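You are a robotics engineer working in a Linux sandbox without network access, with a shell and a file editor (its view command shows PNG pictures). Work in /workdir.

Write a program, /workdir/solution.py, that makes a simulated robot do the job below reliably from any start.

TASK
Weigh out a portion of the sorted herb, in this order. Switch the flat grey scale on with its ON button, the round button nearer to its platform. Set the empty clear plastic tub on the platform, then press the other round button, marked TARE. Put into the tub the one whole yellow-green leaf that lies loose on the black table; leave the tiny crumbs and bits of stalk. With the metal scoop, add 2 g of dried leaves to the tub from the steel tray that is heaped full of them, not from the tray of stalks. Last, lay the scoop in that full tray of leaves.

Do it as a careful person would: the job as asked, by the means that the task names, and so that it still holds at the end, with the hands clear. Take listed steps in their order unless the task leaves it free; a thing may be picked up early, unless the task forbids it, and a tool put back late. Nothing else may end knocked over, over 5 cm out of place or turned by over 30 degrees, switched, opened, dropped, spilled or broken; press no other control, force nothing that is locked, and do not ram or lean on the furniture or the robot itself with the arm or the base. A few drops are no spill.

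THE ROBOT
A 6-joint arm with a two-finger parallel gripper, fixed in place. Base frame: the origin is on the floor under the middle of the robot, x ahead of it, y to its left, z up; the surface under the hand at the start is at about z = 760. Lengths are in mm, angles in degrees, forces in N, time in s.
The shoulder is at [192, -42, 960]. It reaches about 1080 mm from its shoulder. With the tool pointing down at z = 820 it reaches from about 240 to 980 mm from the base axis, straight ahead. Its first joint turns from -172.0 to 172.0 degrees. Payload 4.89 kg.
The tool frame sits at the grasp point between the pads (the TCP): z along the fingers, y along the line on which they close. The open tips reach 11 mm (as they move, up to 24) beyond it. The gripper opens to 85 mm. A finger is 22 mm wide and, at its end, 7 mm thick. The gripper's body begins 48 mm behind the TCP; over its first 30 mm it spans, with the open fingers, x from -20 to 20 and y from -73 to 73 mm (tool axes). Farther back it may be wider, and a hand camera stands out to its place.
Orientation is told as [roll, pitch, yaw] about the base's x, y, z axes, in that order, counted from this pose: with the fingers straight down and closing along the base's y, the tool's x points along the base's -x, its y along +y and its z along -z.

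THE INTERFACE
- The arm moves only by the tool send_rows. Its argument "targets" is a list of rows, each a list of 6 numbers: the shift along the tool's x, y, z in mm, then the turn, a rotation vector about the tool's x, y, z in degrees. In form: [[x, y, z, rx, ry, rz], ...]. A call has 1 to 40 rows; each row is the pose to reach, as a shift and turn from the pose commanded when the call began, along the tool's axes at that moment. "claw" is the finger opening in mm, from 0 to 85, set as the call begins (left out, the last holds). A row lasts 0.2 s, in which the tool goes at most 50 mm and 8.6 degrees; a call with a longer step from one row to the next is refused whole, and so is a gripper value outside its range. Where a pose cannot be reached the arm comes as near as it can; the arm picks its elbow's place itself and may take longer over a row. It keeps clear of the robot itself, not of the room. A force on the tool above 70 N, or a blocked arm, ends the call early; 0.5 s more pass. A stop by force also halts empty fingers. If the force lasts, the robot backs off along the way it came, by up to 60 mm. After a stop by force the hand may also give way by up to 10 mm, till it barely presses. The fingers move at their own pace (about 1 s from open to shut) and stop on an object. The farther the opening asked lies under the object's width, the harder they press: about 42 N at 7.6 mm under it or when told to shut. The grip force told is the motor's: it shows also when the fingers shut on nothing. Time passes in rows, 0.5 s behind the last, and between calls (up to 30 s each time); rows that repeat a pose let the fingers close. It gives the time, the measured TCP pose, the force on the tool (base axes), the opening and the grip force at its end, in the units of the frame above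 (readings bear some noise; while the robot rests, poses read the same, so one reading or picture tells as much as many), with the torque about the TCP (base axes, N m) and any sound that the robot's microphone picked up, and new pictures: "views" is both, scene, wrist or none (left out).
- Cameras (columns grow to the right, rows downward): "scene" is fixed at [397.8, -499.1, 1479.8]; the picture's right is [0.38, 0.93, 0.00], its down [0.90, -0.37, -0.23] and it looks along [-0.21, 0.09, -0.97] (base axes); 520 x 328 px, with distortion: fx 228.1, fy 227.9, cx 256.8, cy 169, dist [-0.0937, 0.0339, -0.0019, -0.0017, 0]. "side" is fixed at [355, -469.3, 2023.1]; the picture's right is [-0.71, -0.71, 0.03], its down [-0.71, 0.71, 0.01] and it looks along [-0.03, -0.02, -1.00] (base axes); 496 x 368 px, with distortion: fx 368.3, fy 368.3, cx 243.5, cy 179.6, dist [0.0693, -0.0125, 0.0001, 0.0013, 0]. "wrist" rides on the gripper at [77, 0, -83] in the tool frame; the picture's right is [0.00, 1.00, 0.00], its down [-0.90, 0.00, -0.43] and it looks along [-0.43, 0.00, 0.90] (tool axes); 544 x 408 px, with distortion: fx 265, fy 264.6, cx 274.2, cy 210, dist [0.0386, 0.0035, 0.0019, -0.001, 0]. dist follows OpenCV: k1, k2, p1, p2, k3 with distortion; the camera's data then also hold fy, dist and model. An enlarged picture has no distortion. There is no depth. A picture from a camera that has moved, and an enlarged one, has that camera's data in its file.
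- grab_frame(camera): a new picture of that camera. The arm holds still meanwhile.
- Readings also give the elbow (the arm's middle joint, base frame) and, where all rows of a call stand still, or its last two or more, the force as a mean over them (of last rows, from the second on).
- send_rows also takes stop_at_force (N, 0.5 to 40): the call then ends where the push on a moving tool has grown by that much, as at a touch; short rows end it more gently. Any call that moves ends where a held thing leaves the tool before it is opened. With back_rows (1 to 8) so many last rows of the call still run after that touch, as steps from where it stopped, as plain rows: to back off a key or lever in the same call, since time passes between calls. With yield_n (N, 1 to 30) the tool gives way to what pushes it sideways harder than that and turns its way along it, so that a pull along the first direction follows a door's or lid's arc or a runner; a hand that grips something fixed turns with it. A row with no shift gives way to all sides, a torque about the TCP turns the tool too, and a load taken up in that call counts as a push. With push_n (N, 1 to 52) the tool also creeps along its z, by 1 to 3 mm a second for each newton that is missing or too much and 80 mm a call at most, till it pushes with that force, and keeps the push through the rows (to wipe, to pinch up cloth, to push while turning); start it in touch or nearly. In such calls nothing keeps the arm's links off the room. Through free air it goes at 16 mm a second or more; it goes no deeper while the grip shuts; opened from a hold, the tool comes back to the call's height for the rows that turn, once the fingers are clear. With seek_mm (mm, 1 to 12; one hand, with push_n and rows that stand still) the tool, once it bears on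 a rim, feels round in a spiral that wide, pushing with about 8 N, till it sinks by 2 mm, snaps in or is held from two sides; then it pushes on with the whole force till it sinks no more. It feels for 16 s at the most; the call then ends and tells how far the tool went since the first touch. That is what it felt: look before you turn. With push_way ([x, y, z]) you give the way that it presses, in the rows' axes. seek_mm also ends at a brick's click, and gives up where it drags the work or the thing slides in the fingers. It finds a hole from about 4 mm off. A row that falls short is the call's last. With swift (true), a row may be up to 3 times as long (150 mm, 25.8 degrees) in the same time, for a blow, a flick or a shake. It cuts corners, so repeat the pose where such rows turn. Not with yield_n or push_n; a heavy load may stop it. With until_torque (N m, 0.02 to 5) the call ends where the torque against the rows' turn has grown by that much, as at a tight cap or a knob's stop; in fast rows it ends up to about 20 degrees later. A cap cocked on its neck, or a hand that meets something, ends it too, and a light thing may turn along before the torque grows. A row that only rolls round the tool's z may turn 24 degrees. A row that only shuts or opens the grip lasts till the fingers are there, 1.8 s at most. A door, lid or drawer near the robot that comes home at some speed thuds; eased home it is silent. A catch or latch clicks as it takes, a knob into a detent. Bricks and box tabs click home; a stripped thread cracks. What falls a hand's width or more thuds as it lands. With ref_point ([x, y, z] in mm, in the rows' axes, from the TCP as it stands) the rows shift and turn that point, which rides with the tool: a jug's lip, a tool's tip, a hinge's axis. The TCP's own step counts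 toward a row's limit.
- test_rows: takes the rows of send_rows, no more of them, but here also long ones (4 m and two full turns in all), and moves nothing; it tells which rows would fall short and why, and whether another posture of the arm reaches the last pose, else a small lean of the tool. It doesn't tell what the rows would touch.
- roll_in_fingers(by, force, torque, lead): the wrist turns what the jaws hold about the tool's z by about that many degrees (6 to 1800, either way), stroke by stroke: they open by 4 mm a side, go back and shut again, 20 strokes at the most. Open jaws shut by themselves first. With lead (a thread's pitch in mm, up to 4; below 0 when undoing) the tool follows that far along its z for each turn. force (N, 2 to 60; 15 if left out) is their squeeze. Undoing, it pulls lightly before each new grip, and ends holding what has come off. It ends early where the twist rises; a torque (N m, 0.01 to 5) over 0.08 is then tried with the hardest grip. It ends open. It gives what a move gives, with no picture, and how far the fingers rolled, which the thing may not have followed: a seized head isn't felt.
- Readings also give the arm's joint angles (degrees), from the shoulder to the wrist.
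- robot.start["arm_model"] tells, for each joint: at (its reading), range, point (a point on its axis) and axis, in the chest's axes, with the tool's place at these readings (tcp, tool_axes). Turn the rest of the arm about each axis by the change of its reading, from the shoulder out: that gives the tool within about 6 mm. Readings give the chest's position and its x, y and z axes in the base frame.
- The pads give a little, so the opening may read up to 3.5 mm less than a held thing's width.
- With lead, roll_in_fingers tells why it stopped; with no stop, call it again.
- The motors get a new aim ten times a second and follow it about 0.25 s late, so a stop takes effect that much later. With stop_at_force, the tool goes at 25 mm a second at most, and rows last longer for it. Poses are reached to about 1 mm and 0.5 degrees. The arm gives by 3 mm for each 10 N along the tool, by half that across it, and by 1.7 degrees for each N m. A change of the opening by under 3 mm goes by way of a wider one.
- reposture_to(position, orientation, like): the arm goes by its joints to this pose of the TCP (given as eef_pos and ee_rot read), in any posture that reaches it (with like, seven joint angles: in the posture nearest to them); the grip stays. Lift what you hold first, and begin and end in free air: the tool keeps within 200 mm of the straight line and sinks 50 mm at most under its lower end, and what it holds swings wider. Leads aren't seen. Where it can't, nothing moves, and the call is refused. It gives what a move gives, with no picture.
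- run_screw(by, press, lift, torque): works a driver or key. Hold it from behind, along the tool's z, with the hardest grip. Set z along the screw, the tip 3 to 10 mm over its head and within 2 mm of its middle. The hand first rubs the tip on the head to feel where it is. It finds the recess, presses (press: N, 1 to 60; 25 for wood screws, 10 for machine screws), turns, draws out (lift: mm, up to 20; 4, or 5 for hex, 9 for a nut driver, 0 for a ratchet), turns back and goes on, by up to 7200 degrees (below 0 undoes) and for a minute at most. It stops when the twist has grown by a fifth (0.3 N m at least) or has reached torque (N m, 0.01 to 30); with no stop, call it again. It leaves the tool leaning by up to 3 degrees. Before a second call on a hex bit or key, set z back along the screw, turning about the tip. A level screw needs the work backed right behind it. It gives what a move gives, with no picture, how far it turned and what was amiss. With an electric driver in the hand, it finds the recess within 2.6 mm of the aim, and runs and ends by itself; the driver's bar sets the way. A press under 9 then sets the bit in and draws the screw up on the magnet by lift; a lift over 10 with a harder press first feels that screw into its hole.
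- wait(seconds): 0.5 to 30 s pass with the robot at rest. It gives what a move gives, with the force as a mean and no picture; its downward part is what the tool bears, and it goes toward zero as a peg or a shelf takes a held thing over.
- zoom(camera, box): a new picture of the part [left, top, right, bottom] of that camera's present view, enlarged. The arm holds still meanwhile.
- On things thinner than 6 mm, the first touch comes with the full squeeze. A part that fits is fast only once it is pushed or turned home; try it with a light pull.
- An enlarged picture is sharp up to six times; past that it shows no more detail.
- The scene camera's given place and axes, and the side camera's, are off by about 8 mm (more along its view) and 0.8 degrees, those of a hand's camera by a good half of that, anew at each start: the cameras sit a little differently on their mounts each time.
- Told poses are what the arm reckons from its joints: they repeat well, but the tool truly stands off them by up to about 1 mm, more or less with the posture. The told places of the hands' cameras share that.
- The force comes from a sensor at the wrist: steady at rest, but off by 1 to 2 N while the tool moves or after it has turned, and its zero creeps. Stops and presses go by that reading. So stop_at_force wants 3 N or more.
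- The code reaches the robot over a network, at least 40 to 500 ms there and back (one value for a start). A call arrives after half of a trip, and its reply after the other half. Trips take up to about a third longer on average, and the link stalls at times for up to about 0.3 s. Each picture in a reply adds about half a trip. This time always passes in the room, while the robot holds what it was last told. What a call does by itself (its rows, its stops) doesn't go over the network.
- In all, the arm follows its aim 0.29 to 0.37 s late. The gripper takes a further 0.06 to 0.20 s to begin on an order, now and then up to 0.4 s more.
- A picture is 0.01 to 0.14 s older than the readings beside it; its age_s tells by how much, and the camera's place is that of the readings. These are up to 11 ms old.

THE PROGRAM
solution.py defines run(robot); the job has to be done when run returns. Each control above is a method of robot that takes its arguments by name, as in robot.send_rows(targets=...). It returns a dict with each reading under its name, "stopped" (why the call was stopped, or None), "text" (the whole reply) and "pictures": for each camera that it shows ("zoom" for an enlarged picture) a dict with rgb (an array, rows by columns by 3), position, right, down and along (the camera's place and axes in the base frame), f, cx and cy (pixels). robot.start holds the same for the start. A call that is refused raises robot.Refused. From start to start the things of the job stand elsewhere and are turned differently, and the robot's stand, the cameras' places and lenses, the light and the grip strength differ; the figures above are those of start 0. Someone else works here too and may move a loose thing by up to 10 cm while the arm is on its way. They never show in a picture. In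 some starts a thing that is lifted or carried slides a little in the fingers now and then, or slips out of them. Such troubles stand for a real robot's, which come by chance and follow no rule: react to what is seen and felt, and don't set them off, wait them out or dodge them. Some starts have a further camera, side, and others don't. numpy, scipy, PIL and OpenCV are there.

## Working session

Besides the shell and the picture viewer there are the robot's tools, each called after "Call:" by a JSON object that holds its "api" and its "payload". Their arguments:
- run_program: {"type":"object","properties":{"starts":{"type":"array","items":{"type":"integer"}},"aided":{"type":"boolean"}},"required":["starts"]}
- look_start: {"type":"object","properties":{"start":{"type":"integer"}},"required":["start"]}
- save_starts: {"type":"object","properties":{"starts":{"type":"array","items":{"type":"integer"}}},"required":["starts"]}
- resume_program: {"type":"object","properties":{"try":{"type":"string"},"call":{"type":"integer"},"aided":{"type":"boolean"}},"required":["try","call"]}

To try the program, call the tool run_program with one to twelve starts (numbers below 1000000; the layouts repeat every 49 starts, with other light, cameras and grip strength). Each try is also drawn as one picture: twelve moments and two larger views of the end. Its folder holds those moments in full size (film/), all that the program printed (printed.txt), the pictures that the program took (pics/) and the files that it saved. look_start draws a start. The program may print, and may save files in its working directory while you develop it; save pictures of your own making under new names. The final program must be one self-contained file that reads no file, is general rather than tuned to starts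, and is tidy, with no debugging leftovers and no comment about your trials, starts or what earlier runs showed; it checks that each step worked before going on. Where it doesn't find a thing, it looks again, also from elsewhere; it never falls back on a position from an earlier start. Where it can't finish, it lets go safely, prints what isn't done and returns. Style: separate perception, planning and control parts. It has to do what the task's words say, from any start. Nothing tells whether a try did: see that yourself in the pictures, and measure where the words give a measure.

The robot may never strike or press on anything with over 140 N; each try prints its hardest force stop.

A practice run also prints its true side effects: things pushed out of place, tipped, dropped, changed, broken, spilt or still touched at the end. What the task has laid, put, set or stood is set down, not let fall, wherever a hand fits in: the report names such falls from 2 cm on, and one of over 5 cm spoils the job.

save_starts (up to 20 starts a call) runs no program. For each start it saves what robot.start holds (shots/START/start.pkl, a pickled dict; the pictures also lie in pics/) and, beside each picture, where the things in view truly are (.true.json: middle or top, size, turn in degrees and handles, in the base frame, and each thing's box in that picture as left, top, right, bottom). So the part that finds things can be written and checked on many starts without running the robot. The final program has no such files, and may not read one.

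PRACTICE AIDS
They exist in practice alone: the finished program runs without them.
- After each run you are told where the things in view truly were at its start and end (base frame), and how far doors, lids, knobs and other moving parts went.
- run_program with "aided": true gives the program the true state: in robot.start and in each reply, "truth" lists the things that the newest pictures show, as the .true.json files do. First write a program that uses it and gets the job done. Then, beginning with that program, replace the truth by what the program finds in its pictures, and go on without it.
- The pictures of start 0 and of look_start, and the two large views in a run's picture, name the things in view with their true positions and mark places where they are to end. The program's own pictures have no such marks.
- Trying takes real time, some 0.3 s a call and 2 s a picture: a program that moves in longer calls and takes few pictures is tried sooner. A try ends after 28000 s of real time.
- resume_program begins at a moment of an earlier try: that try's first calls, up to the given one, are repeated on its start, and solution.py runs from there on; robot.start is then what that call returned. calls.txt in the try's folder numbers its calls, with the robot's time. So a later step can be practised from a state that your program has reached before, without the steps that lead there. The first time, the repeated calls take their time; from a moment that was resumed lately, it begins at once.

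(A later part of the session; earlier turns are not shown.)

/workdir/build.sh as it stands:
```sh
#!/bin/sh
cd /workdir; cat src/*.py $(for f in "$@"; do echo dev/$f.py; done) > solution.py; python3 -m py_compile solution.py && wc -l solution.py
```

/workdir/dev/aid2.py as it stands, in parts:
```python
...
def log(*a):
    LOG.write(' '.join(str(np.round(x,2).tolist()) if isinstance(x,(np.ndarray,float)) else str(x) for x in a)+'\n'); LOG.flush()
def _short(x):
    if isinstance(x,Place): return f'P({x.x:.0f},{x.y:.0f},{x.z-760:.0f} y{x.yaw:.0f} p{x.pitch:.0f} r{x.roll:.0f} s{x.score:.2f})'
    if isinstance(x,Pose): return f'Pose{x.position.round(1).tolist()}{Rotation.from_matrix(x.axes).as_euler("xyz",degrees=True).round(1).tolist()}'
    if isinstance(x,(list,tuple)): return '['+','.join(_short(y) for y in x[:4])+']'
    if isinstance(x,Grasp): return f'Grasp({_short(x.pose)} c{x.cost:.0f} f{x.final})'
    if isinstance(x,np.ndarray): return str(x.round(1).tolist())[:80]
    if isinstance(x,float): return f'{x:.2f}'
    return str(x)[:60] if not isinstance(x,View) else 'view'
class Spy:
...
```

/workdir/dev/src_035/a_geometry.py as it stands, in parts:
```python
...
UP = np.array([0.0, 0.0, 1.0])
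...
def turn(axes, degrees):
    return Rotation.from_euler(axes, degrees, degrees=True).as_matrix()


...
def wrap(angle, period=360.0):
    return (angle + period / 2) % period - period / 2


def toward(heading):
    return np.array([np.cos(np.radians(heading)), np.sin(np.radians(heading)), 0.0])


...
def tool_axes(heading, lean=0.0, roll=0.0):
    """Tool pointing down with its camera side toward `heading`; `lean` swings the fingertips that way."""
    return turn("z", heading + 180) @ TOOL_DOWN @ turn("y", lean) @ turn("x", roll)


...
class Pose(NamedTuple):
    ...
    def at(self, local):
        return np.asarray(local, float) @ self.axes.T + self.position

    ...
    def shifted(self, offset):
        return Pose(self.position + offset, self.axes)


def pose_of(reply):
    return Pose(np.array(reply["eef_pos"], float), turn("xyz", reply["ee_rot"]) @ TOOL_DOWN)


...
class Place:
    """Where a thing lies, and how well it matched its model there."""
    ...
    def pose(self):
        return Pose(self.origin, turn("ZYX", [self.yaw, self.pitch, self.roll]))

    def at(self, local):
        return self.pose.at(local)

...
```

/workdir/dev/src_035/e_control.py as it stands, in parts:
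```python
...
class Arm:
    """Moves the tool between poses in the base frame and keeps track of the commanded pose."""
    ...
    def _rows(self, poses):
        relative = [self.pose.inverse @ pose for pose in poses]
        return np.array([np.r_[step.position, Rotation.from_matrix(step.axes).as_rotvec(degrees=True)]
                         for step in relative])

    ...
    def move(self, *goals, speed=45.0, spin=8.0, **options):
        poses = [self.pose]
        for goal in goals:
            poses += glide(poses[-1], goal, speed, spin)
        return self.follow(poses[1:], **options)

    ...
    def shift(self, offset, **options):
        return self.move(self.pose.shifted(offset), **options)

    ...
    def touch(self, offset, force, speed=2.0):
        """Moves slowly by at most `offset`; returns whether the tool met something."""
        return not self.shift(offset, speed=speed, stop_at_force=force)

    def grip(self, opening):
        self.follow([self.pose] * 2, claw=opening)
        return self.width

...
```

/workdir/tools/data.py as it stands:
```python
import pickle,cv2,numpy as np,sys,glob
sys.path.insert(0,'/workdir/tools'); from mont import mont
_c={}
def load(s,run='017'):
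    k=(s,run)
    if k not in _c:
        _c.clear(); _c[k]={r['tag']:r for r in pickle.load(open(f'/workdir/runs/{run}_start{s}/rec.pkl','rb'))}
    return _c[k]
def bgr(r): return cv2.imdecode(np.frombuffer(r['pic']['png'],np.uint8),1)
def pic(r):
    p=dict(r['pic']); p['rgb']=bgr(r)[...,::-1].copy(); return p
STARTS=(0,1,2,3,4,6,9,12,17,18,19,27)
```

```bash
cd /workdir && cat dev/aid2.py dev/r3.py dev/inj.py tools/ed.py tools/leaf.sh tools/herb.sh tools/lg.sh tools/rec.py; ls runs | tail -20
```

```text
import pickle, time
LOG=open('log.txt','w')
def log(*a):
    LOG.write(' '.join(str(np.round(x,2).tolist()) if isinstance(x,(np.ndarray,float)) else str(x) for x in a)+'\n'); LOG.flush()
def _short(x):
    if isinstance(x,Place): return f'P({x.x:.0f},{x.y:.0f},{x.z-760:.0f} y{x.yaw:.0f} p{x.pitch:.0f} r{x.roll:.0f} s{x.score:.2f})'
    if isinstance(x,Pose): return f'Pose{x.position.round(1).tolist()}{Rotation.from_matrix(x.axes).as_euler("xyz",degrees=True).round(1).tolist()}'
    if isinstance(x,(list,tuple)): return '['+','.join(_short(y) for y in x[:4])+']'
    if isinstance(x,Grasp): return f'Grasp({_short(x.pose)} c{x.cost:.0f} f{x.final})'
    if isinstance(x,np.ndarray): return str(x.round(1).tolist())[:80]
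    if isinstance(x,float): return f'{x:.2f}'
    return str(x)[:60] if not isinstance(x,View) else 'view'
class Spy:
    now=0; n=0; npic=0
    def __init__(s,robot): s.r=robot; s.start=robot.start; s.Refused=robot.Refused
    def __getattr__(s,k):
        def f(**kw):
            Spy.n+=1
            try: r=getattr(s.r,k)(**kw)
            except s.Refused as e: log('   refused',k,str(e)[:150]); raise
            Spy.now=r.get('time_s',Spy.now); Spy.npic+=bool(r.get('pictures'))
            if k=='send_rows' and 'out of reach' in r['text']: log('   REACH',r['text'][max(0,r['text'].index('out of reach')-60):][:200].replace('\n',' '),r['joint angles'])
            if k=='test_rows' and 'would fall' in r['text']: log('     no:',r['text'][r['text'].index('would fall'):][:110].replace('\n',' '))
            if r.get('stopped'): log('   stop:',r['stopped'][:90],r['eef_pos'],r['wrist_force'])
            if 'heard' in r.get('text',''): log('   ',[l for l in r['text'].splitlines() if l.startswith('heard')])
            return r
        return f
def _traced(name,f,enter=False):
    def g(*a,**k):
        if enter: log(f'{Spy.now:.0f}s #{Spy.n} > {name}',*[x for x in a if isinstance(x,str)])
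        try: r=f(*a,**k)
        except Exception as e: log(f'{Spy.now:.0f}s #{Spy.n} {name} raised',repr(e)); raise
        if not enter or r is not None: log(f'{Spy.now:.0f}s #{Spy.n} p{Spy.npic}   {name} =',_short(r))
        return r
    return g
for _n in ('calibrate','find_tub','find_fallen_scoop','find_leaf','find_trays','read_display','scoop_in_hand','has_moved','load_area'):
    globals()[_n]=_traced(_n,globals()[_n])
for _c,_ns in ((Job,'survey switch_on place_tub tare add_leaf add_herb lay_scoop check_portion let_go close_in press load_scoop pour weigh take_back turn_scoop_over'),(Bench,'seek seek_trays study_scoop check_scale follow_scoop')):
    for _n in _ns.split():
        if hasattr(_c,_n): setattr(_c,_n,_traced(_n,getattr(_c,_n),_n not in ('check_scale','follow_scoop')))
Arm.grip=_traced('grip',Arm.grip)
_mi=Mishap.__init__
def _m(s,*a): _mi(s,*a); log('MISHAP',*a)
Mishap.__init__=_m
REC=[]
_vinit=View.__init__
def _vi(s,picture,tool=None,opening=85.0,mount=np.zeros(6)):
    _vinit(s,picture,tool,opening,mount); s.args=({k:v for k,v in picture.items() if k!='rgb'},tool and tuple(tool),opening,mount)
View.__init__=_vi
def keep(tag,v,**k):
    k={n:(('Place',vars(x)) if isinstance(x,Place) else ('Pose',tuple(x)) if isinstance(x,Pose) else x) for n,x in k.items()}
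    REC.append(dict(tag=tag,png=cv2.imencode('.png',v.rgb[...,::-1])[1].tobytes(),args=v.args,**k))
    pickle.dump(REC,open('rec.pkl','wb'))
_run=run; JOB=[]; SUM=[]
_ji=Job.__init__
def _j(s,r): _ji(s,r); JOB.append(s)
Job.__init__=_j
_la=load_area
def load_area(vs,h,g):
    a=_la(vs,h,g); n=len(REC)
    for i,v in enumerate(vs): keep(f'load{n}_{i}',v,hold=h,grey=g,load=a,tray=JOB[0].bench.tray)
    SUM.append(round(a)); return a
_ri=Bench.reading_in
def _r(s,v):
    g=_ri(s,v)
    if JOB[0].hold:
        keep(f'hover{len(REC)}',v,hold=JOB[0].hold,tub=s.tub,scale=s.scale,shown=g); SUM.append(f'={g}')
    return g
Bench.reading_in=_r
_ff=find_fallen_scoop
def find_fallen_scoop(vs,near,reach):
    p=_ff(vs,near,reach); n=len(REC)
    for i,v in enumerate(vs): keep(f'fallen{n}_{i}',v,near=near,found=p,grey=JOB[0].bench.grey)
    return p
def run(robot):
    _run(Spy(robot)); b=JOB[0].bench
    try: SUM.append(f'area {len(b.herb_in_tub())-638:.0f}')
    except Exception: pass
    print(*SUM)
_fo=Arm.follow; INJ=dict(left=3,rng=None,due=None)
def _follow(s,poses,views=None,**o):
    j=JOB[0]
    if INJ['rng'] is None:
        INJ['rng']=np.random.default_rng(int(j.start['pictures']['wrist']['rgb'].sum())+SEED); INJ['due']=int(INJ['rng'].uniform(20,230))
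    if s.holding and j.hold and 'claw' not in o and INJ['left']>0 and INJ.get('on',0)+(Scooping(j.hold).lean>25)>0:
        k=INJ['due']; INJ['due']-=len(poses)
        if k<len(poses):
            INJ['left']-=1; INJ['due']=int(INJ['rng'].uniform(20,230))
            if k>0 and not _fo(s,poses[:k],**o): return False
            w=s.width; lip=j.bench.scale.local(s.pose.at(Scooping(j.hold).lip)); log('INJECT',lip,_short(Place.of(s.pose@j.hold))); SUM.append('DROP%s'%lip.round().astype(int).tolist())
            _fo(s,poses[max(k,0):max(k,0)+3],claw=min(85,w+25),**{a:b for a,b in o.items() if a=='swift'}); _fo(s,[s.pose]*2,claw=0)
            s.lose_hold()
    return _fo(s,poses,views,**o)
Arm.follow=_follow
SEED=0
def edit(p,*pairs):
    p='/workdir/src/'+p; s=open(p).read()
    for a,b in pairs:
        if isinstance(a,tuple):
            i=s.index(a[0]); j=s.index(a[1],i) if a[1] else len(s); s=s[:i]+b+s[j:]
        else:
            assert a in s,a
            s=s.replace(a,b)
    open(p,'w').write(s)
#!/bin/sh
for r in "$@"; do echo == $r; sed -n '/> add_leaf/,/> add_herb/p' /workdir/runs/$r/log.txt | python3 -c "
import sys,re
o=''
for l in sys.stdin:
    m=re.search(r'close_in = .Grasp.Pose\[(.*?)\]\[(.*?)\] c(\d+) f(\w).*P\((.*?),(.*?),.*? y(\S+)',l)
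    if m:
        e=[float(x) for x in m.group(2).split(',')]; sk=(e[2]-float(m.group(7))+90)%180-90
        o+='\n (%s,%s y%s) skew %.0f lean %.0f c%s %s:'%(m.group(5),m.group(6),m.group(7),sk,e[1],m.group(3),m.group(4))
    m=re.search(r'grip = (\S+)',l)
    if m: o+=' '+m.group(1)
    if 'MISHAP' in l: o+=' M-'+l.split()[5]
print(o[1:])"; done
#!/bin/sh
for r in "$@"; do echo == $r; sed -n '/> add_herb/,$p' /workdir/runs/$r/log.txt | python3 -c "
import sys,re
o=''
for l in sys.stdin:
    m=re.search(r'scoop_in_hand = Pose\[.*?\]\[(.*?)\]',l)
    if m: e=[float(x) for x in m.group(1).split(',')]; o+=' %.0f/%.0f'%(e[0]%360-180,-e[1])
    if 'scoop_in_hand = None' in l: o+=' ?'
    m=re.search(r'close_in = .* c(\d+) f(\w)',l)
    if m: o+='\n'+l.split()[0]+' GRASP c%s%s'%m.groups()
    m=re.search(r'(load_area|read_display) = (\S+)',l)
    if m: o+=' %s%s'%({'l':'L','r':'='}[m.group(1)[0]],m.group(2).split('.')[0])
    m=re.search(r'study_scoop = (.*)',l)
    if m: o+=' '+m.group(1)
    for k in ('pour','take_back','turn_scoop_over','lay_scoop','close_in tub'):
        if '> '+k in l: o+=' >'+k
    if 'MISHAP' in l: o+=' M['+l[7:40].strip()+']'
print(o[1:])"; done
#!/bin/sh
# lg.sh run_dir from_regex nlines
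grep -v '^     no:' runs/$1/log.txt | sed -n "/$2/,\$p" | head -${3:-40} | cut -c1-${4:-170}
exec(open('/workdir/tools/pv.py').read())
def recs(run):
    out={}
    for r in pickle.load(open(f'/workdir/runs/{run}/rec.pkl','rb')):
        for n,x in list(r.items()):
            if isinstance(x,tuple) and len(x)==2 and isinstance(x[0],str): r[n]=Place(**x[1]) if x[0]=='Place' else Pose(*x[1])
        p,tool,op,mount=r['args']; p=dict(p,rgb=cv2.imdecode(np.frombuffer(r['png'],np.uint8),1)[...,::-1].copy())
        r['v']=View(p,tool and Pose(*tool),op,mount); out[r['tag']]=r
    return out
def B(r): return r['v'].rgb[...,::-1].copy()
032_start1
032_start26
032_start5
032_start7
032_start9
033_start0
033_start1
033_start26
033_start35
033_start7
033_start9
034_start0
034_start1
034_start9
035_start0
035_start1
035_start26
035_start35
035_start7
035_start9
```

```bash
cd /workdir && tools/leaf.sh 035_start26 035_start35 035_start7 035_start0 035_start9 035_start1; tools/herb.sh 035_start9 035_start0 035_start1 035_start35 035_start7; cat tools/pv.py | head -40; ls runs/035_start26 runs/035_start26/pics | head -30
```

```text
== 035_start26
 (348,-464 y-58) skew -82 lean 0 c84 T: 40.00 M-get 54.00
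 (342,-471 y-86) skew -40 lean 0 c189 F: 27.20 37.30
 (343,-472 y-92) skew -40 lean 15 c254 F: 26.80 36.70
 (343,-473 y-94) skew -40 lean 15 c304 F: 27.20 37.30
 (343,-473 y-95) skew -40 lean 15 c355 F: 27.20 37.30
 (343,-474 y-95) skew -40 lean 15 c410 F: 26.80 36.70
 (343,-475 y-98) skew -40 lean 15 c462 F: 27.20 37.30
 (343,-475 y-96) skew -40 lean 0 c512 F: 26.80 36.70
 (344,-476 y-101) skew -40 lean 15 c559 F: 27.20 37.30
 (343,-476 y-98) skew -40 lean 0 c612 F: 27.20 37.30
 (343,-476 y-97) skew -40 lean 0 c662 F: 27.20 37.30
 (343,-477 y-98) skew -40 lean 0 c712 F: 26.80 36.70
 (344,-477 y-102) skew -40 lean 15 c768 F: 26.80 36.70
 (344,-477 y-99) skew -40 lean 0 c805 F: 27.20 37.30
 (344,-477 y-99) skew -40 lean 0 c862 F: 26.80 36.70 85.10
== 035_start35
 (708,-174 y22) skew 82 lean 0 c82 T: 44.50 M-slipped 53.60
 (709,-162 y24) skew 82 lean 0 c113 T: 40.00 M-get 54.10
 (710,-162 y23) skew 12 lean -20 c66 T: 19.50 M-get 33.60
 (710,-162 y25) skew 12 lean -20 c116 T: 20.30 M-get 34.40
 (711,-161 y27) skew 55 lean 0 c154 F: 26.40 36.50
 (710,-125 y71) skew 90 lean 0 c145 T: 44.50 54.70
== 035_start7
 (572,-135 y14) skew 90 lean 0 c47 T: 44.40 54.00
== 035_start0
 (356,-506 y-2) skew 12 lean -10 c28 T: 25.20 35.70
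== 035_start9
 (490,-276 y10) skew -0 lean 0 c4 T: 25.70 35.60
== 035_start1
 (545,-137 y74) skew 0 lean 0 c4 T: 25.60 35.60
== 035_start9
187s GRASP c195F
219s GRASP c0T 1/42 4/41 1/36 L1311 >pour 1/36 2/36 =0 3/36 8/36 L1479 4/31 L807 >pour 6/26 6/26 =0
354s GRASP c0T 3/42 6/42 7/41 L1146 5/40 L1238 6/39 L907 >pour 12/36 18/35 =0 18/35 17/36 L839 >pour 18/36 28/35 =0
513s GRASP c0T 4/42 5/36 13/35 L430 >pour 13/35 14/33 =0 12/32 7/29 L1016 12/28 L1219 17/27 L856 >pour 18/28 17/30 =0 16/29 17/30 L972 19/30 L903 >pour 19/30 19/30 =0 19/30 18/29 L841 >pour 19/29 M[what the fingers held slipped out] P(138,-758,60 y41 p6 r2 s0.65) P(138,-758,60 y41 p6 r2 s0.66) P(146,-765,59 y43 p6 r15 s0.66) M[a pose was out of reach] P(141,-755,59 y44 p8 r-12 s0.67)
896s GRASP c0T 8/34 >close_in tub =2 >lay_scoop P(431,-395,27 y45 p-1 r12 s0.67)
1057s GRASP c0T -2/43 -2/43 P(633,-583,38 y342 p-4 r1 s0.71) =2
== 035_start0
198s GRASP c0T 0/42 1/42 3/38 L983 >pour -3/37 -4/33 =0 -3/33 -7/25 L1449 -6/18 L262 -7/11 L2329 M[the scoop has slid in the fingers] =0
423s GRASP c0T -1/40 8/38 9/40 L1727 13/37 L442 >pour 9/36 7/32 =0 4/30 ? L1146 M[the scoop has slid in the fingers] =0
564s GRASP c0T -1/41 -2/41 -2/41 L564 >pour -3/38 -2/39 =0 -5/38 -5/35 L872 >pour -4/37 -3/36 =2 >lay_scoop -3/36 P(639,-585,37 y343 p-6 r-2 s0.73) =2
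== 035_start1
166s GRASP c23T 1/42 1/42 -4/41 L1115 >pour -1/41 0/42 =0 1/42 1/42 L1092 >pour 0/43 -1/43 =2 >lay_scoop 0/42 P(810,-16,44 y29 p-3 r1 s0.72) =2
== 035_start35
338s GRASP c150F
373s GRASP c0T 1/43 2/43 2/44 L505 1/45 L956 >pour 3/41 3/42 =0 4/40 4/41 L939 >pour 2/37 2/37 =0 0/37 2/37 L1530 3/30 L1512 6/28 L41 8/20 L904 >pour 12/25 13/26 =0 16/26 17/18 L717 M[the scoop has slid in the fingers] M[what the fingers held slipped out] P(616,6,26 y139 p-1 r-16 s0.65) =0
651s GRASP c0T -0/42 0/42 -1/42 L459 >pour -2/42 -2/42 =2 >lay_scoop -2/42 P(911,-11,44 y30 p-4 r2 s0.74) =2
== 035_start7
159s GRASP c160F
196s GRASP c0T -0/42 2/42 -0/42 L1454 >pour -0/42 -1/43 =0 1/42 -4/40 L853 >pour -0/42 -1/43 =0 -0/42 -1/42 L672 >pour -0/42 -1/42 =0 0/41 -3/38 L791 >pour -4/37 -0/41 =2 >lay_scoop -0/41 P(912,35,38 y29 p-7 r-2 s0.76) =2
import time
exec(open('/workdir/tools/data.py').read())
for _f in ('a_geometry','b_vision','c_things'):
    try: exec(open(f'/workdir/src/{_f}.py').read())
    except FileNotFoundError: pass
def view(r,mount=np.zeros(6)): return View(pic(r),pose_of(r),r['width'],mount)
def scale_of(r):
    t=r['truth']['scale platform_top']; return Place(*t['top'][:2],760,t['yaw']+90)
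def place_of(r,n,dyaw=0):
    t=r['truth'][n]; return Place(*t['centre'][:2],760,t['yaw']+dyaw)
def draw(v,outs=(),k=1,mask=True):
    im=v.rgb[...,::-1].copy()
    if mask: im[v.clear==0,2]=110
    if k!=1: im=cv2.resize(im,None,fx=k,fy=k,interpolation=cv2.INTER_CUBIC)
    for o,c in zip(outs,[(0,255,0),(0,0,255),(255,0,255),(255,255,0)]*5):
        for u in (v.project(o.points)+.5)*k-.5:
            if 0<=u[0]<im.shape[1]-1 and 0<=u[1]<im.shape[0]-1: im[int(round(u[1])),int(round(u[0]))]=c
    return im
def crop(v,outs,k=3,pad=20,size=(400,300)):
    u=v.project(outs[0].points); c=(u.min(0)+u.max(0))/2; k=min(size[0]/(np.ptp(u[:,0])+pad),size[1]/(np.ptp(u[:,1])+pad))
    M=np.array([[k,0,size[0]/2-k*c[0]],[0,k,size[1]/2-k*c[1]]])
    im=cv2.warpAffine(v.rgb[...,::-1],M,size,flags=cv2.INTER_CUBIC)
    for o,col in zip(outs,[(0,255,0),(0,0,255),(255,0,255),(255,255,0)]*5):
        for p in v.project(o.points)@M[:,:2].T+M[:,2]:
            if np.all(np.abs(p)<1e4): cv2.circle(im,(int(round(p[0])),int(round(p[1]))),1,col,-1)
    return im
def err(p,t,period=360): 
    l=t.local(p.origin); return np.array([l[0],l[1],wrap(p.yaw-t.yaw,period)])
np.set_printoptions(precision=1,suppress=True,linewidth=220)
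MM=pickle.load(open('/workdir/tools/mounts.pkl','rb'))
def rr(q,q0,rad,sg,sp=4):
    m=Outline.rounded((-q0[0],q0[0]),(-q0[1],q0[1]),rad,q[2],sg,sp)
    m.points[:,:2]*=np.array(q[:2])/q0[:2]; return m
import json
def truth(s):
    T={}
    for f in glob.glob(f'/workdir/shots/{s}/pics/*.true.json'):
        J=json.load(open(f)); J=J if isinstance(J,list) else J.get('things',J)
        for t in J: T[t['name']+('_top' if 'top' in t else '')]=t
    return {'truth':T}
runs/035_start26:
calls.txt
film
film.png
log.txt
pics
printed.txt
solution.py

runs/035_start26/pics:
000_scene.json
000_scene.png
000_side.json
000_side.png
000_wrist.json
000_wrist.png
002_wrist.json
002_wrist.png
004_wrist.json
004_wrist.png
007_wrist.json
007_wrist.png
009_wrist.json
009_wrist.png
012_wrist.json
012_wrist.png
014_wrist.json
014_wrist.png
019_wrist.json
019_wrist.png
```

```bash
cd /workdir && tools/lg.sh 035_start26 '> add_leaf' 60 200; ls runs/035_start26/pics/*.png | sed -n 20,80p | xargs -n1 basename | tr '\n' ' '
```

```text
101s #58 > add_leaf
101s #58 > seek scoop
112s #64 p28   seek = P(437,-307,28 y133 p0 r12 s0.63)
112s #64 > seek leaf
116s #66 p29   find_leaf = None
120s #68 p30   find_leaf = P(350,-465,0 y-56 p-0 r-0 s0.84)
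122s #70 p31   find_leaf = P(348,-466,0 y-56 p-0 r-0 s0.98)
122s #70 p31   seek = P(348,-466,0 y-56 p-0 r-0 s0.98)
122s #70 > close_in leaf
127s #73 p32   find_leaf = P(348,-465,0 y-56 p-0 r-0 s0.98)
131s #74 p33   find_leaf = P(348,-465,0 y-56 p-0 r-0 s0.95)
134s #75 p34   find_leaf = P(348,-464,0 y-58 p-0 r-0 s0.92)
134s #75 p34   close_in = [Grasp(Pose[352.5, -460.5, 784.8][180.0, 0.0, 40.5] c84 fTrue),P(348,-464,0 y-58 p-0 r-0 s0.92)]
   stop: stopped in row 6: the force on the tool changed by as much as was asked; the commanded pos [352.0, -460.4, 778.3] [0.1, 0.1, 0.2]
140s #78 p34   grip = 40.00
MISHAP the fingers did not get a good hold of the leaf
140s #78 > let_go
142s #79 p34   grip = 54.00
145s #80 > place_tub
145s #80 > seek tub
148s #82 p35   find_tub = P(304,-586,21 y-45 p-0 r-0 s0.77)
148s #82 p35   seek = P(304,-586,21 y-45 p-0 r-0 s0.77)
152s #85 > seek leaf
157s #87 p38   find_leaf = P(343,-473,0 y-82 p-0 r-0 s0.97)
157s #87 p38   seek = P(343,-473,0 y-82 p-0 r-0 s0.97)
157s #87 > close_in leaf
162s #90 p39   find_leaf = P(342,-471,0 y-84 p-0 r-0 s1.00)
166s #91 p40   find_leaf = P(342,-471,0 y-86 p-0 r-0 s1.00)
169s #92 p41   find_leaf = P(342,-471,0 y-86 p-0 r-0 s1.00)
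169s #92 p41   close_in = [Grasp(Pose[346.6, -465.8, 786.8][180.0, 0.0, 53.9] c189 fFalse),P(342,-471,0 y-86 p-0 r-0 s1.00)]
   stop: stopped in row 5: the force on the tool changed by as much as was asked; the commanded pos [346.6, -465.4, 780.7] [-0.1, 0.2, 0.4]
174s #95 p41   grip = 27.20
176s #96 p41   grip = 37.30
177s #97 > place_tub
177s #97 > seek tub
182s #100 p42   find_tub = P(304,-586,21 y-45 p-0 r-0 s0.77)
182s #100 p42   seek = P(304,-586,21 y-45 p-0 r-0 s0.77)
186s #103 > seek leaf
191s #105 p45   find_leaf = P(343,-474,0 y-85 p-0 r-0 s0.99)
191s #105 p45   seek = P(343,-474,0 y-85 p-0 r-0 s0.99)
191s #105 > close_in leaf
196s #108 p46   find_leaf = P(342,-473,0 y-89 p-0 r-0 s0.99)
200s #109 p47   find_leaf = P(342,-473,0 y-90 p-0 r-0 s0.99)
203s #110 p48   find_leaf = P(343,-472,0 y-92 p-0 r-0 s0.96)
203s #110 p48   close_in = [Grasp(Pose[347.7, -466.6, 788.8][180.0, 15.0, 48.3] c254 fFalse),P(343,-472,0 y-92 p-0 r-0 s0.96)]
   stop: stopped in row 5: the force on the tool changed by as much as was asked; the commanded pos [347.6, -466.5, 782.9] [0.0, 0.1, 0.8]
208s #113 p48   grip = 26.80
210s #114 p48   grip = 36.70
212s #115 > place_tub
212s #115 > seek tub
217s #118 p49   find_tub = P(303,-586,21 y-45 p-0 r-0 s0.75)
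217s #118 p49   seek = P(303,-586,21 y-45 p-0 r-0 s0.75)
221s #121 > seek leaf
225s #123 p52   find_leaf = P(343,-475,0 y-87 p-0 r-0 s1.00)
225s #123 p52   seek = P(343,-475,0 y-87 p-0 r-0 s1.00)
225s #123 > close_in leaf
231s #126 p53   find_leaf = P(343,-473,0 y-90 p-0 r-0 s0.98)
235s #127 p54   find_leaf = P(343,-473,0 y-92 p-0 r-0 s0.98)
238s #128 p55   find_leaf = P(343,-473,0 y-94 p-0 r-0 s0.95)
238s #128 p55   close_in = [Grasp(Pose[348.2, -467.2, 788.8][180.0, 15.0, 45.8] c304 fFalse),P(343,-473,0 y-94 p-0 r-0 s0.95)]
047_wrist.png 048_wrist.png 060_wrist.png 063_wrist.png 064_zoom.png 067_wrist.png 068_wrist.png 071_wrist.png 073_zoom.png 075_wrist.png 078_wrist.png 080_wrist.png 083_wrist.png 085_wrist.png 088_wrist.png 092_wrist.png 093_wrist.png 094_wrist.png 103_wrist.png 105_wrist.png 107_zoom.png 109_wrist.png 113_wrist.png 114_wrist.png 115_wrist.png 124_wrist.png 127_wrist.png 128_zoom.png 130_wrist.png 134_wrist.png 135_wrist.png 136_wrist.png 145_wrist.png 148_wrist.png 149_zoom.png 151_wrist.png 155_wrist.png 156_wrist.png 157_wrist.png 166_wrist.png 168_wrist.png 169_zoom.png 172_wrist.png 175_wrist.png 176_wrist.png 177_wrist.png 186_wrist.png 188_wrist.png 190_zoom.png 192_wrist.png 195_wrist.png 196_wrist.png 197_wrist.png 206_wrist.png 208_wrist.png 210_zoom.png 212_wrist.png 215_wrist.png 216_wrist.png 217_wrist.png 226_wrist.png 
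```

```bash
cd /workdir && python3 -c "
import cv2,numpy as np
R='runs/035_start26/pics/'
ims=[cv2.imread(R+n+'_wrist.png') for n in ('088','094','109','115','136','157')]
cv2.imwrite('view/a.png',np.vstack([np.hstack(ims[:3]),np.hstack(ims[3:])]))"; cat runs/035_start26/printed.txt | head -30 | cut -c1-600
```

```text
Stopped: there is no way to grip the leaf. Not done: putting the whole leaf into the tub; adding 2 g of dried leaves; laying the scoop in the tray; checking the portion at the end.
area -638
```

View /workdir/view/a.png

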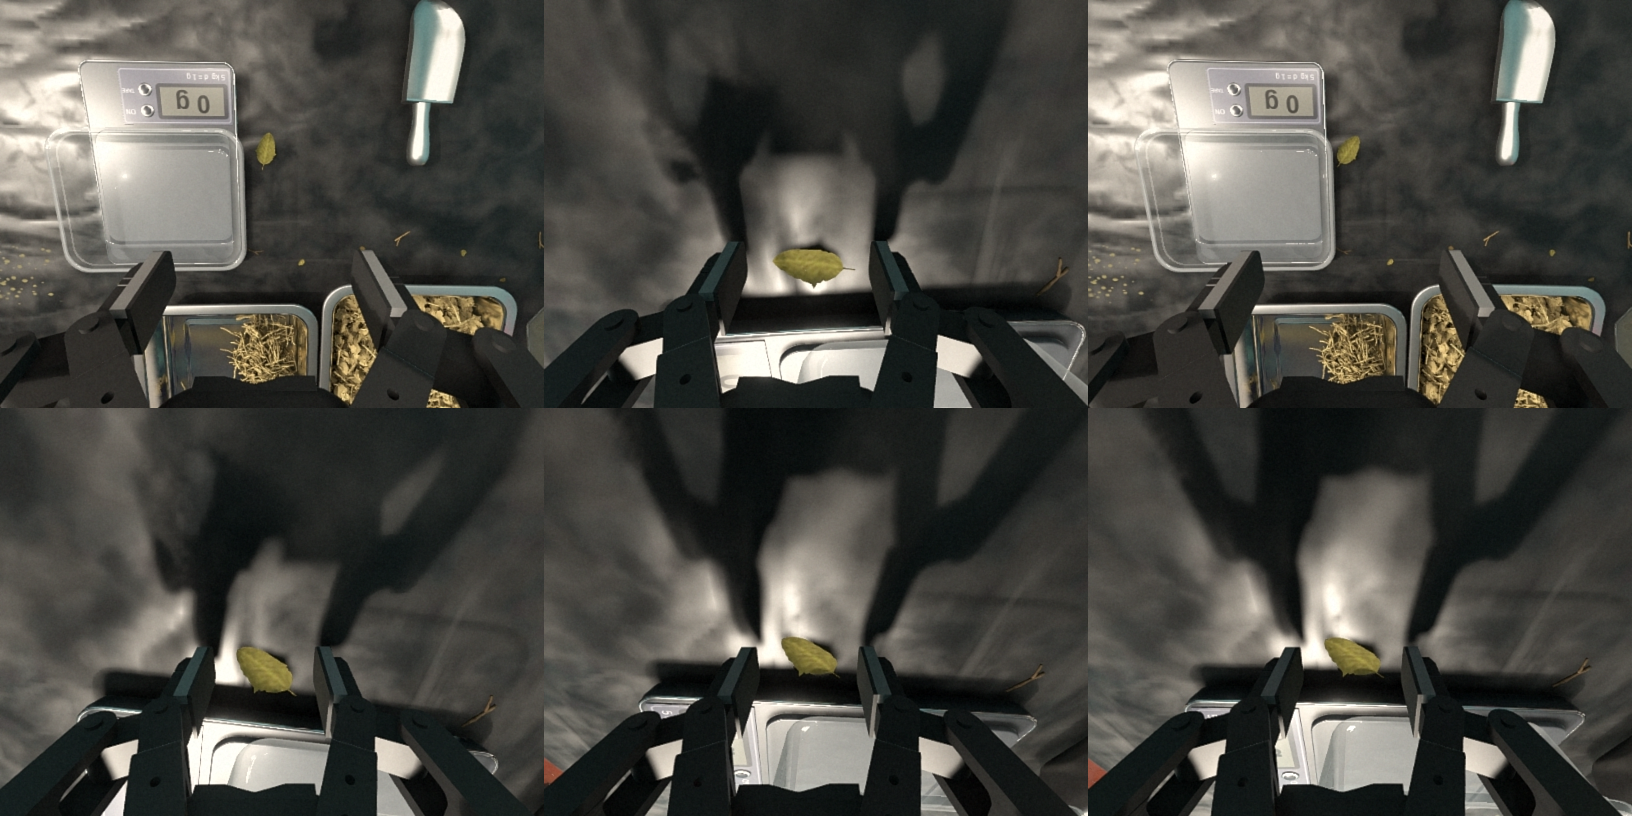

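```bash
cd /workdir && cat dev/x3.py dev/c1.py; sed -n 95,112p runs/035_start26/calls.txt | cut -c1-150
```

```text
def leaf_truth(arm):
    r=arm.robot.grab_frame(camera='wrist')
    t=[t for t in r['truth'] if t['name']=='stemmed leaf']
    if not t: return None
    t=t[0]; c=t.get('centre',t.get('middle')); return Place(c[0],c[1],760,t['yaw'],score=c[2]-760)
def rows(arm,poses,**k):
    arm.reply=arm.robot.send_rows(targets=arm._rows(poses).tolist(),**k); arm.pose=poses[-1] if not arm.reply['stopped'] else pose_of(arm.reply); r=arm.reply
    return f"w{r['width']} g{r['gripper_force']} fz{r['wrist_force'][2]} {'LEFT' if r['stopped'] else ''}"
def run(robot):
    arm=Arm(robot); arm.shift(UP*45); arm.grip(42); L=leaf_truth(arm); print(_short(L))
    for skew,lift,op,ask,along in CASES:
        yaw=L.yaw+skew; L=replace(L,x=L.x+np.random.normal()*1.2,y=L.y+np.random.normal()*1.2); yaw=yaw if abs(wrap(yaw-HEAD))<90 else yaw+180
        arm.move(Pose(L.at([along,0,60]),tool_axes(yaw)),speed=15,claw=op); arm.move(Pose(L.at([along,0,25]),tool_axes(yaw)),speed=15)
        arm.touch(-UP*12,4); z=arm.pose.position[2]; arm.shift(UP*lift)
        a=rows(arm,[arm.pose]*3,claw=ask)
        p=arm.pose; b=rows(arm,[arm.pose.shifted(UP*k) for k in (3,6,9,12)]); T=leaf_truth(arm)
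        if 'LEFT' not in b: b+=' carry '+rows(arm,[arm.pose.shifted(toward(45)*k) for k in (20,40,60,60,40,20,0,0)]); T=leaf_truth(arm)
        print(skew,lift,op,ask,along,round(z,1),'|',a,'| up',b,T and T.score)
        rows(arm,[arm.pose.shifted(-UP*k) for k in (4,8,10)]); rows(arm,[arm.pose]*3,claw=op); arm.shift(UP*45); L=leaf_truth(arm)
    print(_short(L))
HEAD=45
CASES=((90,2,58,41,0),(90,3,58,41,0),(95,2,58,41,0),(85,2,58,41,0),(90,2,58,39,0),(100,2,58,40,0),(80,2,58,40,0),(90,2,58,37,0),(90,2,58,41,0))
95 173.7 s send_rows
96 175.5 s send_rows
97 177.3 s send_rows
98 178.5 s send_rows
99 178.8 s test_rows
100 181.9 s send_rows
101 182.8 s test_rows
102 186.2 s send_rows
103 186.7 s zoom
104 187.3 s test_rows
105 190.6 s send_rows
106 191.7 s test_rows
107 195.0 s send_rows
108 196.4 s send_rows
109 200.1 s send_rows
110 203.1 s send_rows
111 205.2 s send_rows
112 206.4 s send_rows
```

```bash
cd /workdir && cat > dev/x7.py <<'E'
def leaf_truth(arm):
    r=arm.robot.grab_frame(camera='wrist')
    t=[t for t in r['truth'] if t['name']=='stemmed leaf']
    if not t: return None
    t=t[0]; c=t.get('centre',t.get('middle')); log(t); return Place(c[0],c[1],760,t['yaw'],score=c[2]-760)
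def rows(arm,poses,**k):
    arm.reply=arm.robot.send_rows(targets=arm._rows(poses).tolist(),**k); arm.pose=poses[-1] if not arm.reply['stopped'] else pose_of(arm.reply); r=arm.reply
    return f"w{r['width']} g{r['gripper_force']} f{r['wrist_force']} {'LEFT' if r['stopped'] else ''}"
def run(robot):
    arm=Arm(Spy(robot)); L=leaf_truth(arm); print(_short(L))
    for lean,force,way,off in ((-15,3,45,(0,0)),(0,3,135,(0,0)),(0,3,-45,(4,0)),(-20,3,135,(0,4)),(0,5,-45,(-5,3))):
        ax=tool_axes(45,lean); spot=L.at([*off,0])
        def P(h): return Pose(spot+UP*h-ax@[0,0,25],ax)
        arm.move(P(60),speed=20,claw=0); arm.move(P(16),speed=15)
        hit=arm.touch(-UP*20,force); z=arm.pose.at([0,0,25])[2]-760; f0=arm.reply['wrist_force']
        b=rows(arm,[arm.pose.shifted(toward(way)*k) for k in range(5,46,5)])
        arm.shift(UP*50,speed=10); arm.grip(42); N=leaf_truth(arm)
        print(lean,force,way,off,hit,round(z,1),f0,'|',b,'| moved',(N.origin-L.origin)[:2]@turn('z',way)[:2,:2],_short(N)); L=N
    for skew,op,ask in ((30,50,18),(45,54,18),(60,58,18),(-30,50,18),(-45,54,18),(-60,58,18)):
        yaw=L.yaw+skew; yaw=yaw if abs(wrap(yaw-45))<90 else yaw+180
        arm.move(Pose(L.at([0,0,60]),tool_axes(yaw)),speed=15,claw=op); arm.move(Pose(L.at([0,0,25]),tool_axes(yaw)),speed=15)
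        arm.touch(-UP*12,4); z=arm.pose.position[2]; arm.shift(UP*3)
        a=rows(arm,[arm.pose]*3,claw=ask)
        p=arm.pose; b=rows(arm,[arm.pose.shifted(UP*k) for k in (3,6,9,12)]); T=leaf_truth(arm)
        if 'LEFT' not in b: b+=' carry '+rows(arm,[arm.pose.shifted(toward(45)*k) for k in (20,40,60,60,40,20,0,0)]); T=leaf_truth(arm)
        print(skew,op,ask,round(z,1),'|',a,'| up',b,T and T.score,T and round(wrap(T.yaw-yaw,180)))
        rows(arm,[arm.pose.shifted(-UP*k) for k in (4,8,10)]); rows(arm,[arm.pose]*3,claw=op); arm.shift(UP*45); L=leaf_truth(arm)
    print(_short(L))
E
./build.sh aid2 x7
```

```text
1890 solution.py
```

Call:
{"api": "resume_program", "payload": {"try": "035_start26", "call": 97, "aided": true}}

```text
start 26: the program ran to its end; ended at 367 s after 114 calls; force stops 0; side effects: none; picture: runs/036_start26/film.png
truly, at the start (base frame, mm): scale power button middle [226.0, -529.0, 777.0], slid to -0.0 (shut 0.0, open 2.0); weighing tub middle [33.0, -650.0, 782.0], turned 175.0 degrees; scale platform top [305.0, -588.0, 781.0], turned -135.0 degrees; scale tare button middle [210.0, -514.0, 777.0], slid to -0.0 (shut 0.0, open 2.0); stemmed leaf middle [348.0, -469.0, 763.0], turned 124.0 degrees; tea scoop middle [424.0, -297.0, 777.0], turned -47.0 degrees; herb tray middle [697.0, -563.0, 782.0], turned -135.0 degrees; herb tray top [697.0, -563.0, 763.0], turned -135.0 degrees
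truly, at the end (base frame, mm): scale power button middle [211.0, -541.0, 777.0], slid to -0.0 (shut 0.0, open 2.0); weighing tub middle [280.0, -652.0, 803.0], turned 151.0 degrees; scale platform top [294.0, -596.0, 781.0], turned -132.0 degrees; scale tare button middle [195.0, -527.0, 777.0], slid to -0.0 (shut 0.0, open 2.0); stemmed leaf middle [335.0, -485.0, 763.0], turned 20.0 degrees; tea scoop middle [424.0, -297.0, 777.0], turned -47.0 degrees; herb tray middle [697.0, -563.0, 782.0], turned -135.0 degrees; herb tray top [697.0, -563.0, 763.0], turned -135.0 degrees; kitchen scale middle [271.0, -575.0, 770.0], turned -132.0 degrees; stalk end middle [425.0, -569.0, 761.0], turned 15.0 degrees; stalk tray middle [552.0, -743.0, 782.0], turned -135.0 degrees
truly, parts that move: scale power button slides from 0 (shut) to 2 (open) mm: -0 at the start, -0 to 1.2 on the way, -0 at the end; scale tare button slides from 0 (shut) to 2 (open) mm: -0 at the start, -0 to 1.2 on the way, -0 at the end
P(342,-477,0 y95 p0 r0 s3.00)
-15 3 45 (0, 0) True 4.6 [0.0, -0.5, 0.8] | w0.0 g31.5 f[0.1, -0.5, 0.1]  | moved [0. 0.] P(342,-477,0 y94 p0 r0 s3.00)
0 3 135 (0, 0) True 3.3 [0.3, 0.0, 0.8] | w0.0 g32.1 f[-0.3, 0.4, -0.3]  | moved [2.82842712e+00 4.44089210e-16] P(340,-475,0 y88 p0 r0 s3.00)
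0 3 -45 (4, 0) True 3.0 [0.2, -0.2, 0.6] | w0.0 g30.4 f[-0.1, 0.0, 0.1]  | moved [ 0.70710678 -0.70710678] P(340,-476,0 y87 p0 r0 s3.00)
-20 3 135 (0, 4) True 4.2 [-0.4, -0.2, 1.1] | w0.0 g31.4 f[0.0, -0.1, -0.4]  | moved [ 2.12132034 -0.70710678] P(339,-474,0 y85 p0 r0 s3.00)
0 5 -45 (-5, 3) True 1.6 [0.0, -0.4, 1.2] | w0.0 g26.8 f[0.1, 0.1, -0.5]  | moved [5.65685425 1.41421356] P(344,-477,0 y78 p0 r0 s3.00)
30 50 18 785.0 | w17.6 g0.0 f[-0.3, 0.0, -0.4]  | up w17.6 g0.0 f[0.4, 0.1, -0.5]  carry w17.6 g0.1 f[0.1, -0.1, -0.4]  3.0 -30
45 54 18 785.0 | w17.6 g0.1 f[-0.3, 0.0, -0.2]  | up w17.6 g0.0 f[0.0, -0.6, -0.1]  carry w17.6 g0.1 f[0.5, -0.5, -0.2]  3.0 -45
60 58 18 785.0 | w17.6 g0.0 f[-0.3, -0.4, -0.7]  | up w17.6 g0.1 f[-0.1, -0.1, -0.6]  carry w17.6 g0.1 f[0.2, -0.4, -0.6]  3.0 -60
-30 50 18 780.9 | w17.6 g0.1 f[-0.4, -0.4, -0.3] LEFT | up w17.6 g0.0 f[-0.2, -0.4, -0.7]  carry w17.6 g0.0 f[-0.1, -0.2, -0.4]  3.0 19
-45 54 18 780.0 | w17.6 g0.1 f[0.3, 0.0, 1.8]  | up w17.6 g0.1 f[0.4, -0.2, -0.8]  carry w17.6 g0.0 f[0.4, 0.0, -0.3]  3.0 7
-60 58 18 785.0 | w18.0 g0.1 f[-0.5, 1.1, 5.4]  | up w18.0 g0.1 f[0.0, -0.3, -0.1]  carry w18.0 g0.0 f[0.4, 0.3, 0.0]  3.0 56
P(335,-485,0 y20 p0 r0 s3.00)
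```

```bash
cd /workdir && python3 - <<'E'
s=open('dev/x7.py').read()
s=s.replace("for lean,force,way,off in ((-15,3,45,(0,0)),(0,3,135,(0,0)),(0,3,-45,(4,0)),(-20,3,135,(0,4)),(0,5,-45,(-5,3))):","for lean,force,way,off in ((-15,4,45,(0,0)),(0,-1,45,(0,0)),(0,4,135,(4,0)),(-20,-1.5,-45,(0,4)),(0,-2,135,(-5,3)),(-15,6,-45,(3,-3)),(-15,3,135,(0,0))):")
s=s.replace("hit=arm.touch(-UP*20,force)","hit=arm.touch(-UP*20,3)")
s=s.replace("b=rows(arm,[arm.pose.shifted(toward(way)*k) for k in range(5,46,5)])","b=rows(arm,[arm.pose.shifted(toward(way)*k+UP*min(force,0)) for k in [0,0]+list(range(5,46,5))],**(dict(push_n=force) if force>0 else {})); arm.pose=pose_of(arm.reply); b+=' z%.1f'%(arm.pose.at([0,0,25])[2]-760)")
s=s.replace("    for skew,op,ask in","    if (L.origin-[304,-586,0])@toward(45)<175: return\n    for skew,op,ask in")
open('dev/x7.py','w').write(s)
E
./build.sh aid2 x7
```

```text
1891 solution.py
```

Call:
{"api": "resume_program", "payload": {"try": "035_start26", "call": 97, "aided": true}}

```text
start 26: the program ran to its end; ended at 271 s after 50 calls; force stops 1, the hardest at 70 N; side effects: none; picture: runs/037_start26/film.png
truly, at the start (base frame, mm): scale power button middle [226.0, -529.0, 777.0], slid to -0.0 (shut 0.0, open 2.0); weighing tub middle [33.0, -650.0, 782.0], turned 175.0 degrees; scale platform top [305.0, -588.0, 781.0], turned -135.0 degrees; scale tare button middle [210.0, -514.0, 777.0], slid to -0.0 (shut 0.0, open 2.0); stemmed leaf middle [348.0, -469.0, 763.0], turned 124.0 degrees; tea scoop middle [424.0, -297.0, 777.0], turned -47.0 degrees; herb tray middle [697.0, -563.0, 782.0], turned -135.0 degrees; herb tray top [697.0, -563.0, 763.0], turned -135.0 degrees
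truly, at the end (base frame, mm): scale power button middle [226.0, -529.0, 777.0], slid to -0.0 (shut 0.0, open 2.0); weighing tub middle [295.0, -599.0, 803.0], turned 138.0 degrees; scale platform top [305.0, -588.0, 781.0], turned -135.0 degrees; scale tare button middle [210.0, -514.0, 777.0], slid to -0.0 (shut 0.0, open 2.0); stemmed leaf middle [314.0, -443.0, 763.0], turned 51.0 degrees; tea scoop middle [424.0, -297.0, 777.0], turned -47.0 degrees; herb tray middle [697.0, -563.0, 782.0], turned -135.0 degrees; herb tray top [697.0, -563.0, 763.0], turned -135.0 degrees; kitchen scale middle [283.0, -566.0, 770.0], turned -135.0 degrees; stalk end middle [425.0, -569.0, 761.0], turned 15.0 degrees; stalk tray middle [552.0, -743.0, 782.0], turned -135.0 degrees
truly, parts that move: scale power button slides from 0 (shut) to 2 (open) mm: -0 at the start, -0 to -0 on the way, -0 at the end; scale tare button slides from 0 (shut) to 2 (open) mm: -0 at the start, -0 to -0 on the way, -0 at the end
P(342,-477,0 y95 p0 r0 s3.00)
-15 4 45 (0, 0) True 4.6 [0.0, -0.5, 0.8] | w0.0 g32.3 f[-4.6, -4.1, 9.2]  z1.5 | moved [0. 0.] P(342,-477,0 y94 p0 r0 s3.00)
0 -1 45 (0, 0) True 3.2 [0.0, 0.1, 1.0] | w0.0 g32.4 f[-0.1, -0.7, -0.4]  z1.9 | moved [3.53553391 0.70710678] P(344,-474,0 y85 p0 r0 s3.00)
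0 4 135 (4, 0) True 2.9 [0.2, -0.1, 0.4] | w0.0 g30.2 f[2.5, -1.3, 4.3]  z-1.4 | moved [5.65685425 1.41421356] P(339,-471,0 y75 p0 r0 s3.00)
-20 -1.5 -45 (0, 4) True 4.2 [-0.4, -0.1, 1.1] | w0.0 g31.4 f[-0.1, 0.6, -0.2]  z2.5 | moved [9.89949494e+00 4.44089210e-16] P(346,-478,0 y58 p0 r0 s3.00)
0 -2 135 (-5, 3) True 1.3 [-0.1, -0.3, 0.8] | w0.0 g31.1 f[2.4, -1.9, 5.2]  z0.7 | moved [43.13351365 -0.70710678] P(316,-447,0 y59 p0 r0 s3.00)
-15 6 -45 (3, -3) True 3.2 [0.5, -0.1, 1.4] | w0.0 g29.5 f[-2.8, 3.4, 6.7]  z1.6 | moved [-3.53553391  2.12132034] P(315,-443,0 y45 p0 r0 s3.00)
-15 3 135 (0, 0) True 3.1 [-0.1, 0.0, 0.9] | w0.0 g32.8 f[0.1, 0.0, -0.4] LEFT z3.3 | moved [0.70710678 0.70710678] P(314,-443,0 y51 p0 r0 s3.00)
```

```bash
cd /workdir && grep -v "^{" runs/037_start26/log.txt | cut -c1-220 | tail -30; grep "^{" runs/037_start26/log.txt | head -2 | cut -c1-400; tail -8 runs/037_start26/calls.txt
```

```text
   stop: stopped in row 8: the force on the tool changed by as much as was asked; the commanded pos [346.2, -472.5, 788.7] [0.0, -0.5, 0.8]
191s #7 p1   grip = 42.50
   stop: stopped in row 9: the force on the tool changed by as much as was asked; the commanded pos [342.0, -477.4, 788.2] [0.0, 0.1, 1.0]
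204s #14 p2   grip = 42.50
   stop: stopped in row 9: the force on the tool changed by as much as was asked; the commanded pos [344.9, -470.0, 787.9] [0.2, -0.1, 0.4]
218s #21 p3   grip = 41.90
   stop: stopped in row 9: the force on the tool changed by as much as was asked; the commanded pos [342.1, -463.9, 787.7] [-0.4, -0.1, 1.1]
232s #28 p4   grip = 41.90
   stop: stopped in row 10: the force on the tool changed by as much as was asked; the commanded po [341.4, -480.7, 786.3] [-0.1, -0.3, 0.8]
245s #35 p5   grip = 41.60
   stop: stopped in row 9: the force on the tool changed by as much as was asked; the commanded pos [324.3, -442.0, 787.3] [0.5, -0.1, 1.4]
259s #42 p6   grip = 42.50
   stop: stopped in row 9: the force on the tool changed by as much as was asked; the commanded pos [319.4, -438.7, 787.2] [-0.1, 0.0, 0.9]
   stop: stopped in row 6: the force on the tool passed its limit at 70 N (the readings are from af [314.4, -434.0, 787.4] [0.1, 0.0, -0.4]
271s #49 p7   grip = 41.90
{'name': 'stemmed leaf', 'centre': [342.0, -477.0, 763.0], 'size': [44.0, 26.0, 6.0], 'yaw': 95.0, 'tilt': 0, 'foot_top_z': [760.0, 766.0]}
{'name': 'stemmed leaf', 'centre': [342.0, -477.0, 763.0], 'size': [44.0, 26.0, 6.0], 'yaw': 94.0, 'tilt': 0, 'foot_top_z': [760.0, 766.0]}
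140 258.9 s grab_frame
141 260.7 s send_rows
142 262.3 s send_rows
143 264.9 s send_rows
144 266.7 s send_rows
145 268.7 s send_rows
146 270.6 s send_rows
147 270.9 s grab_frame
```

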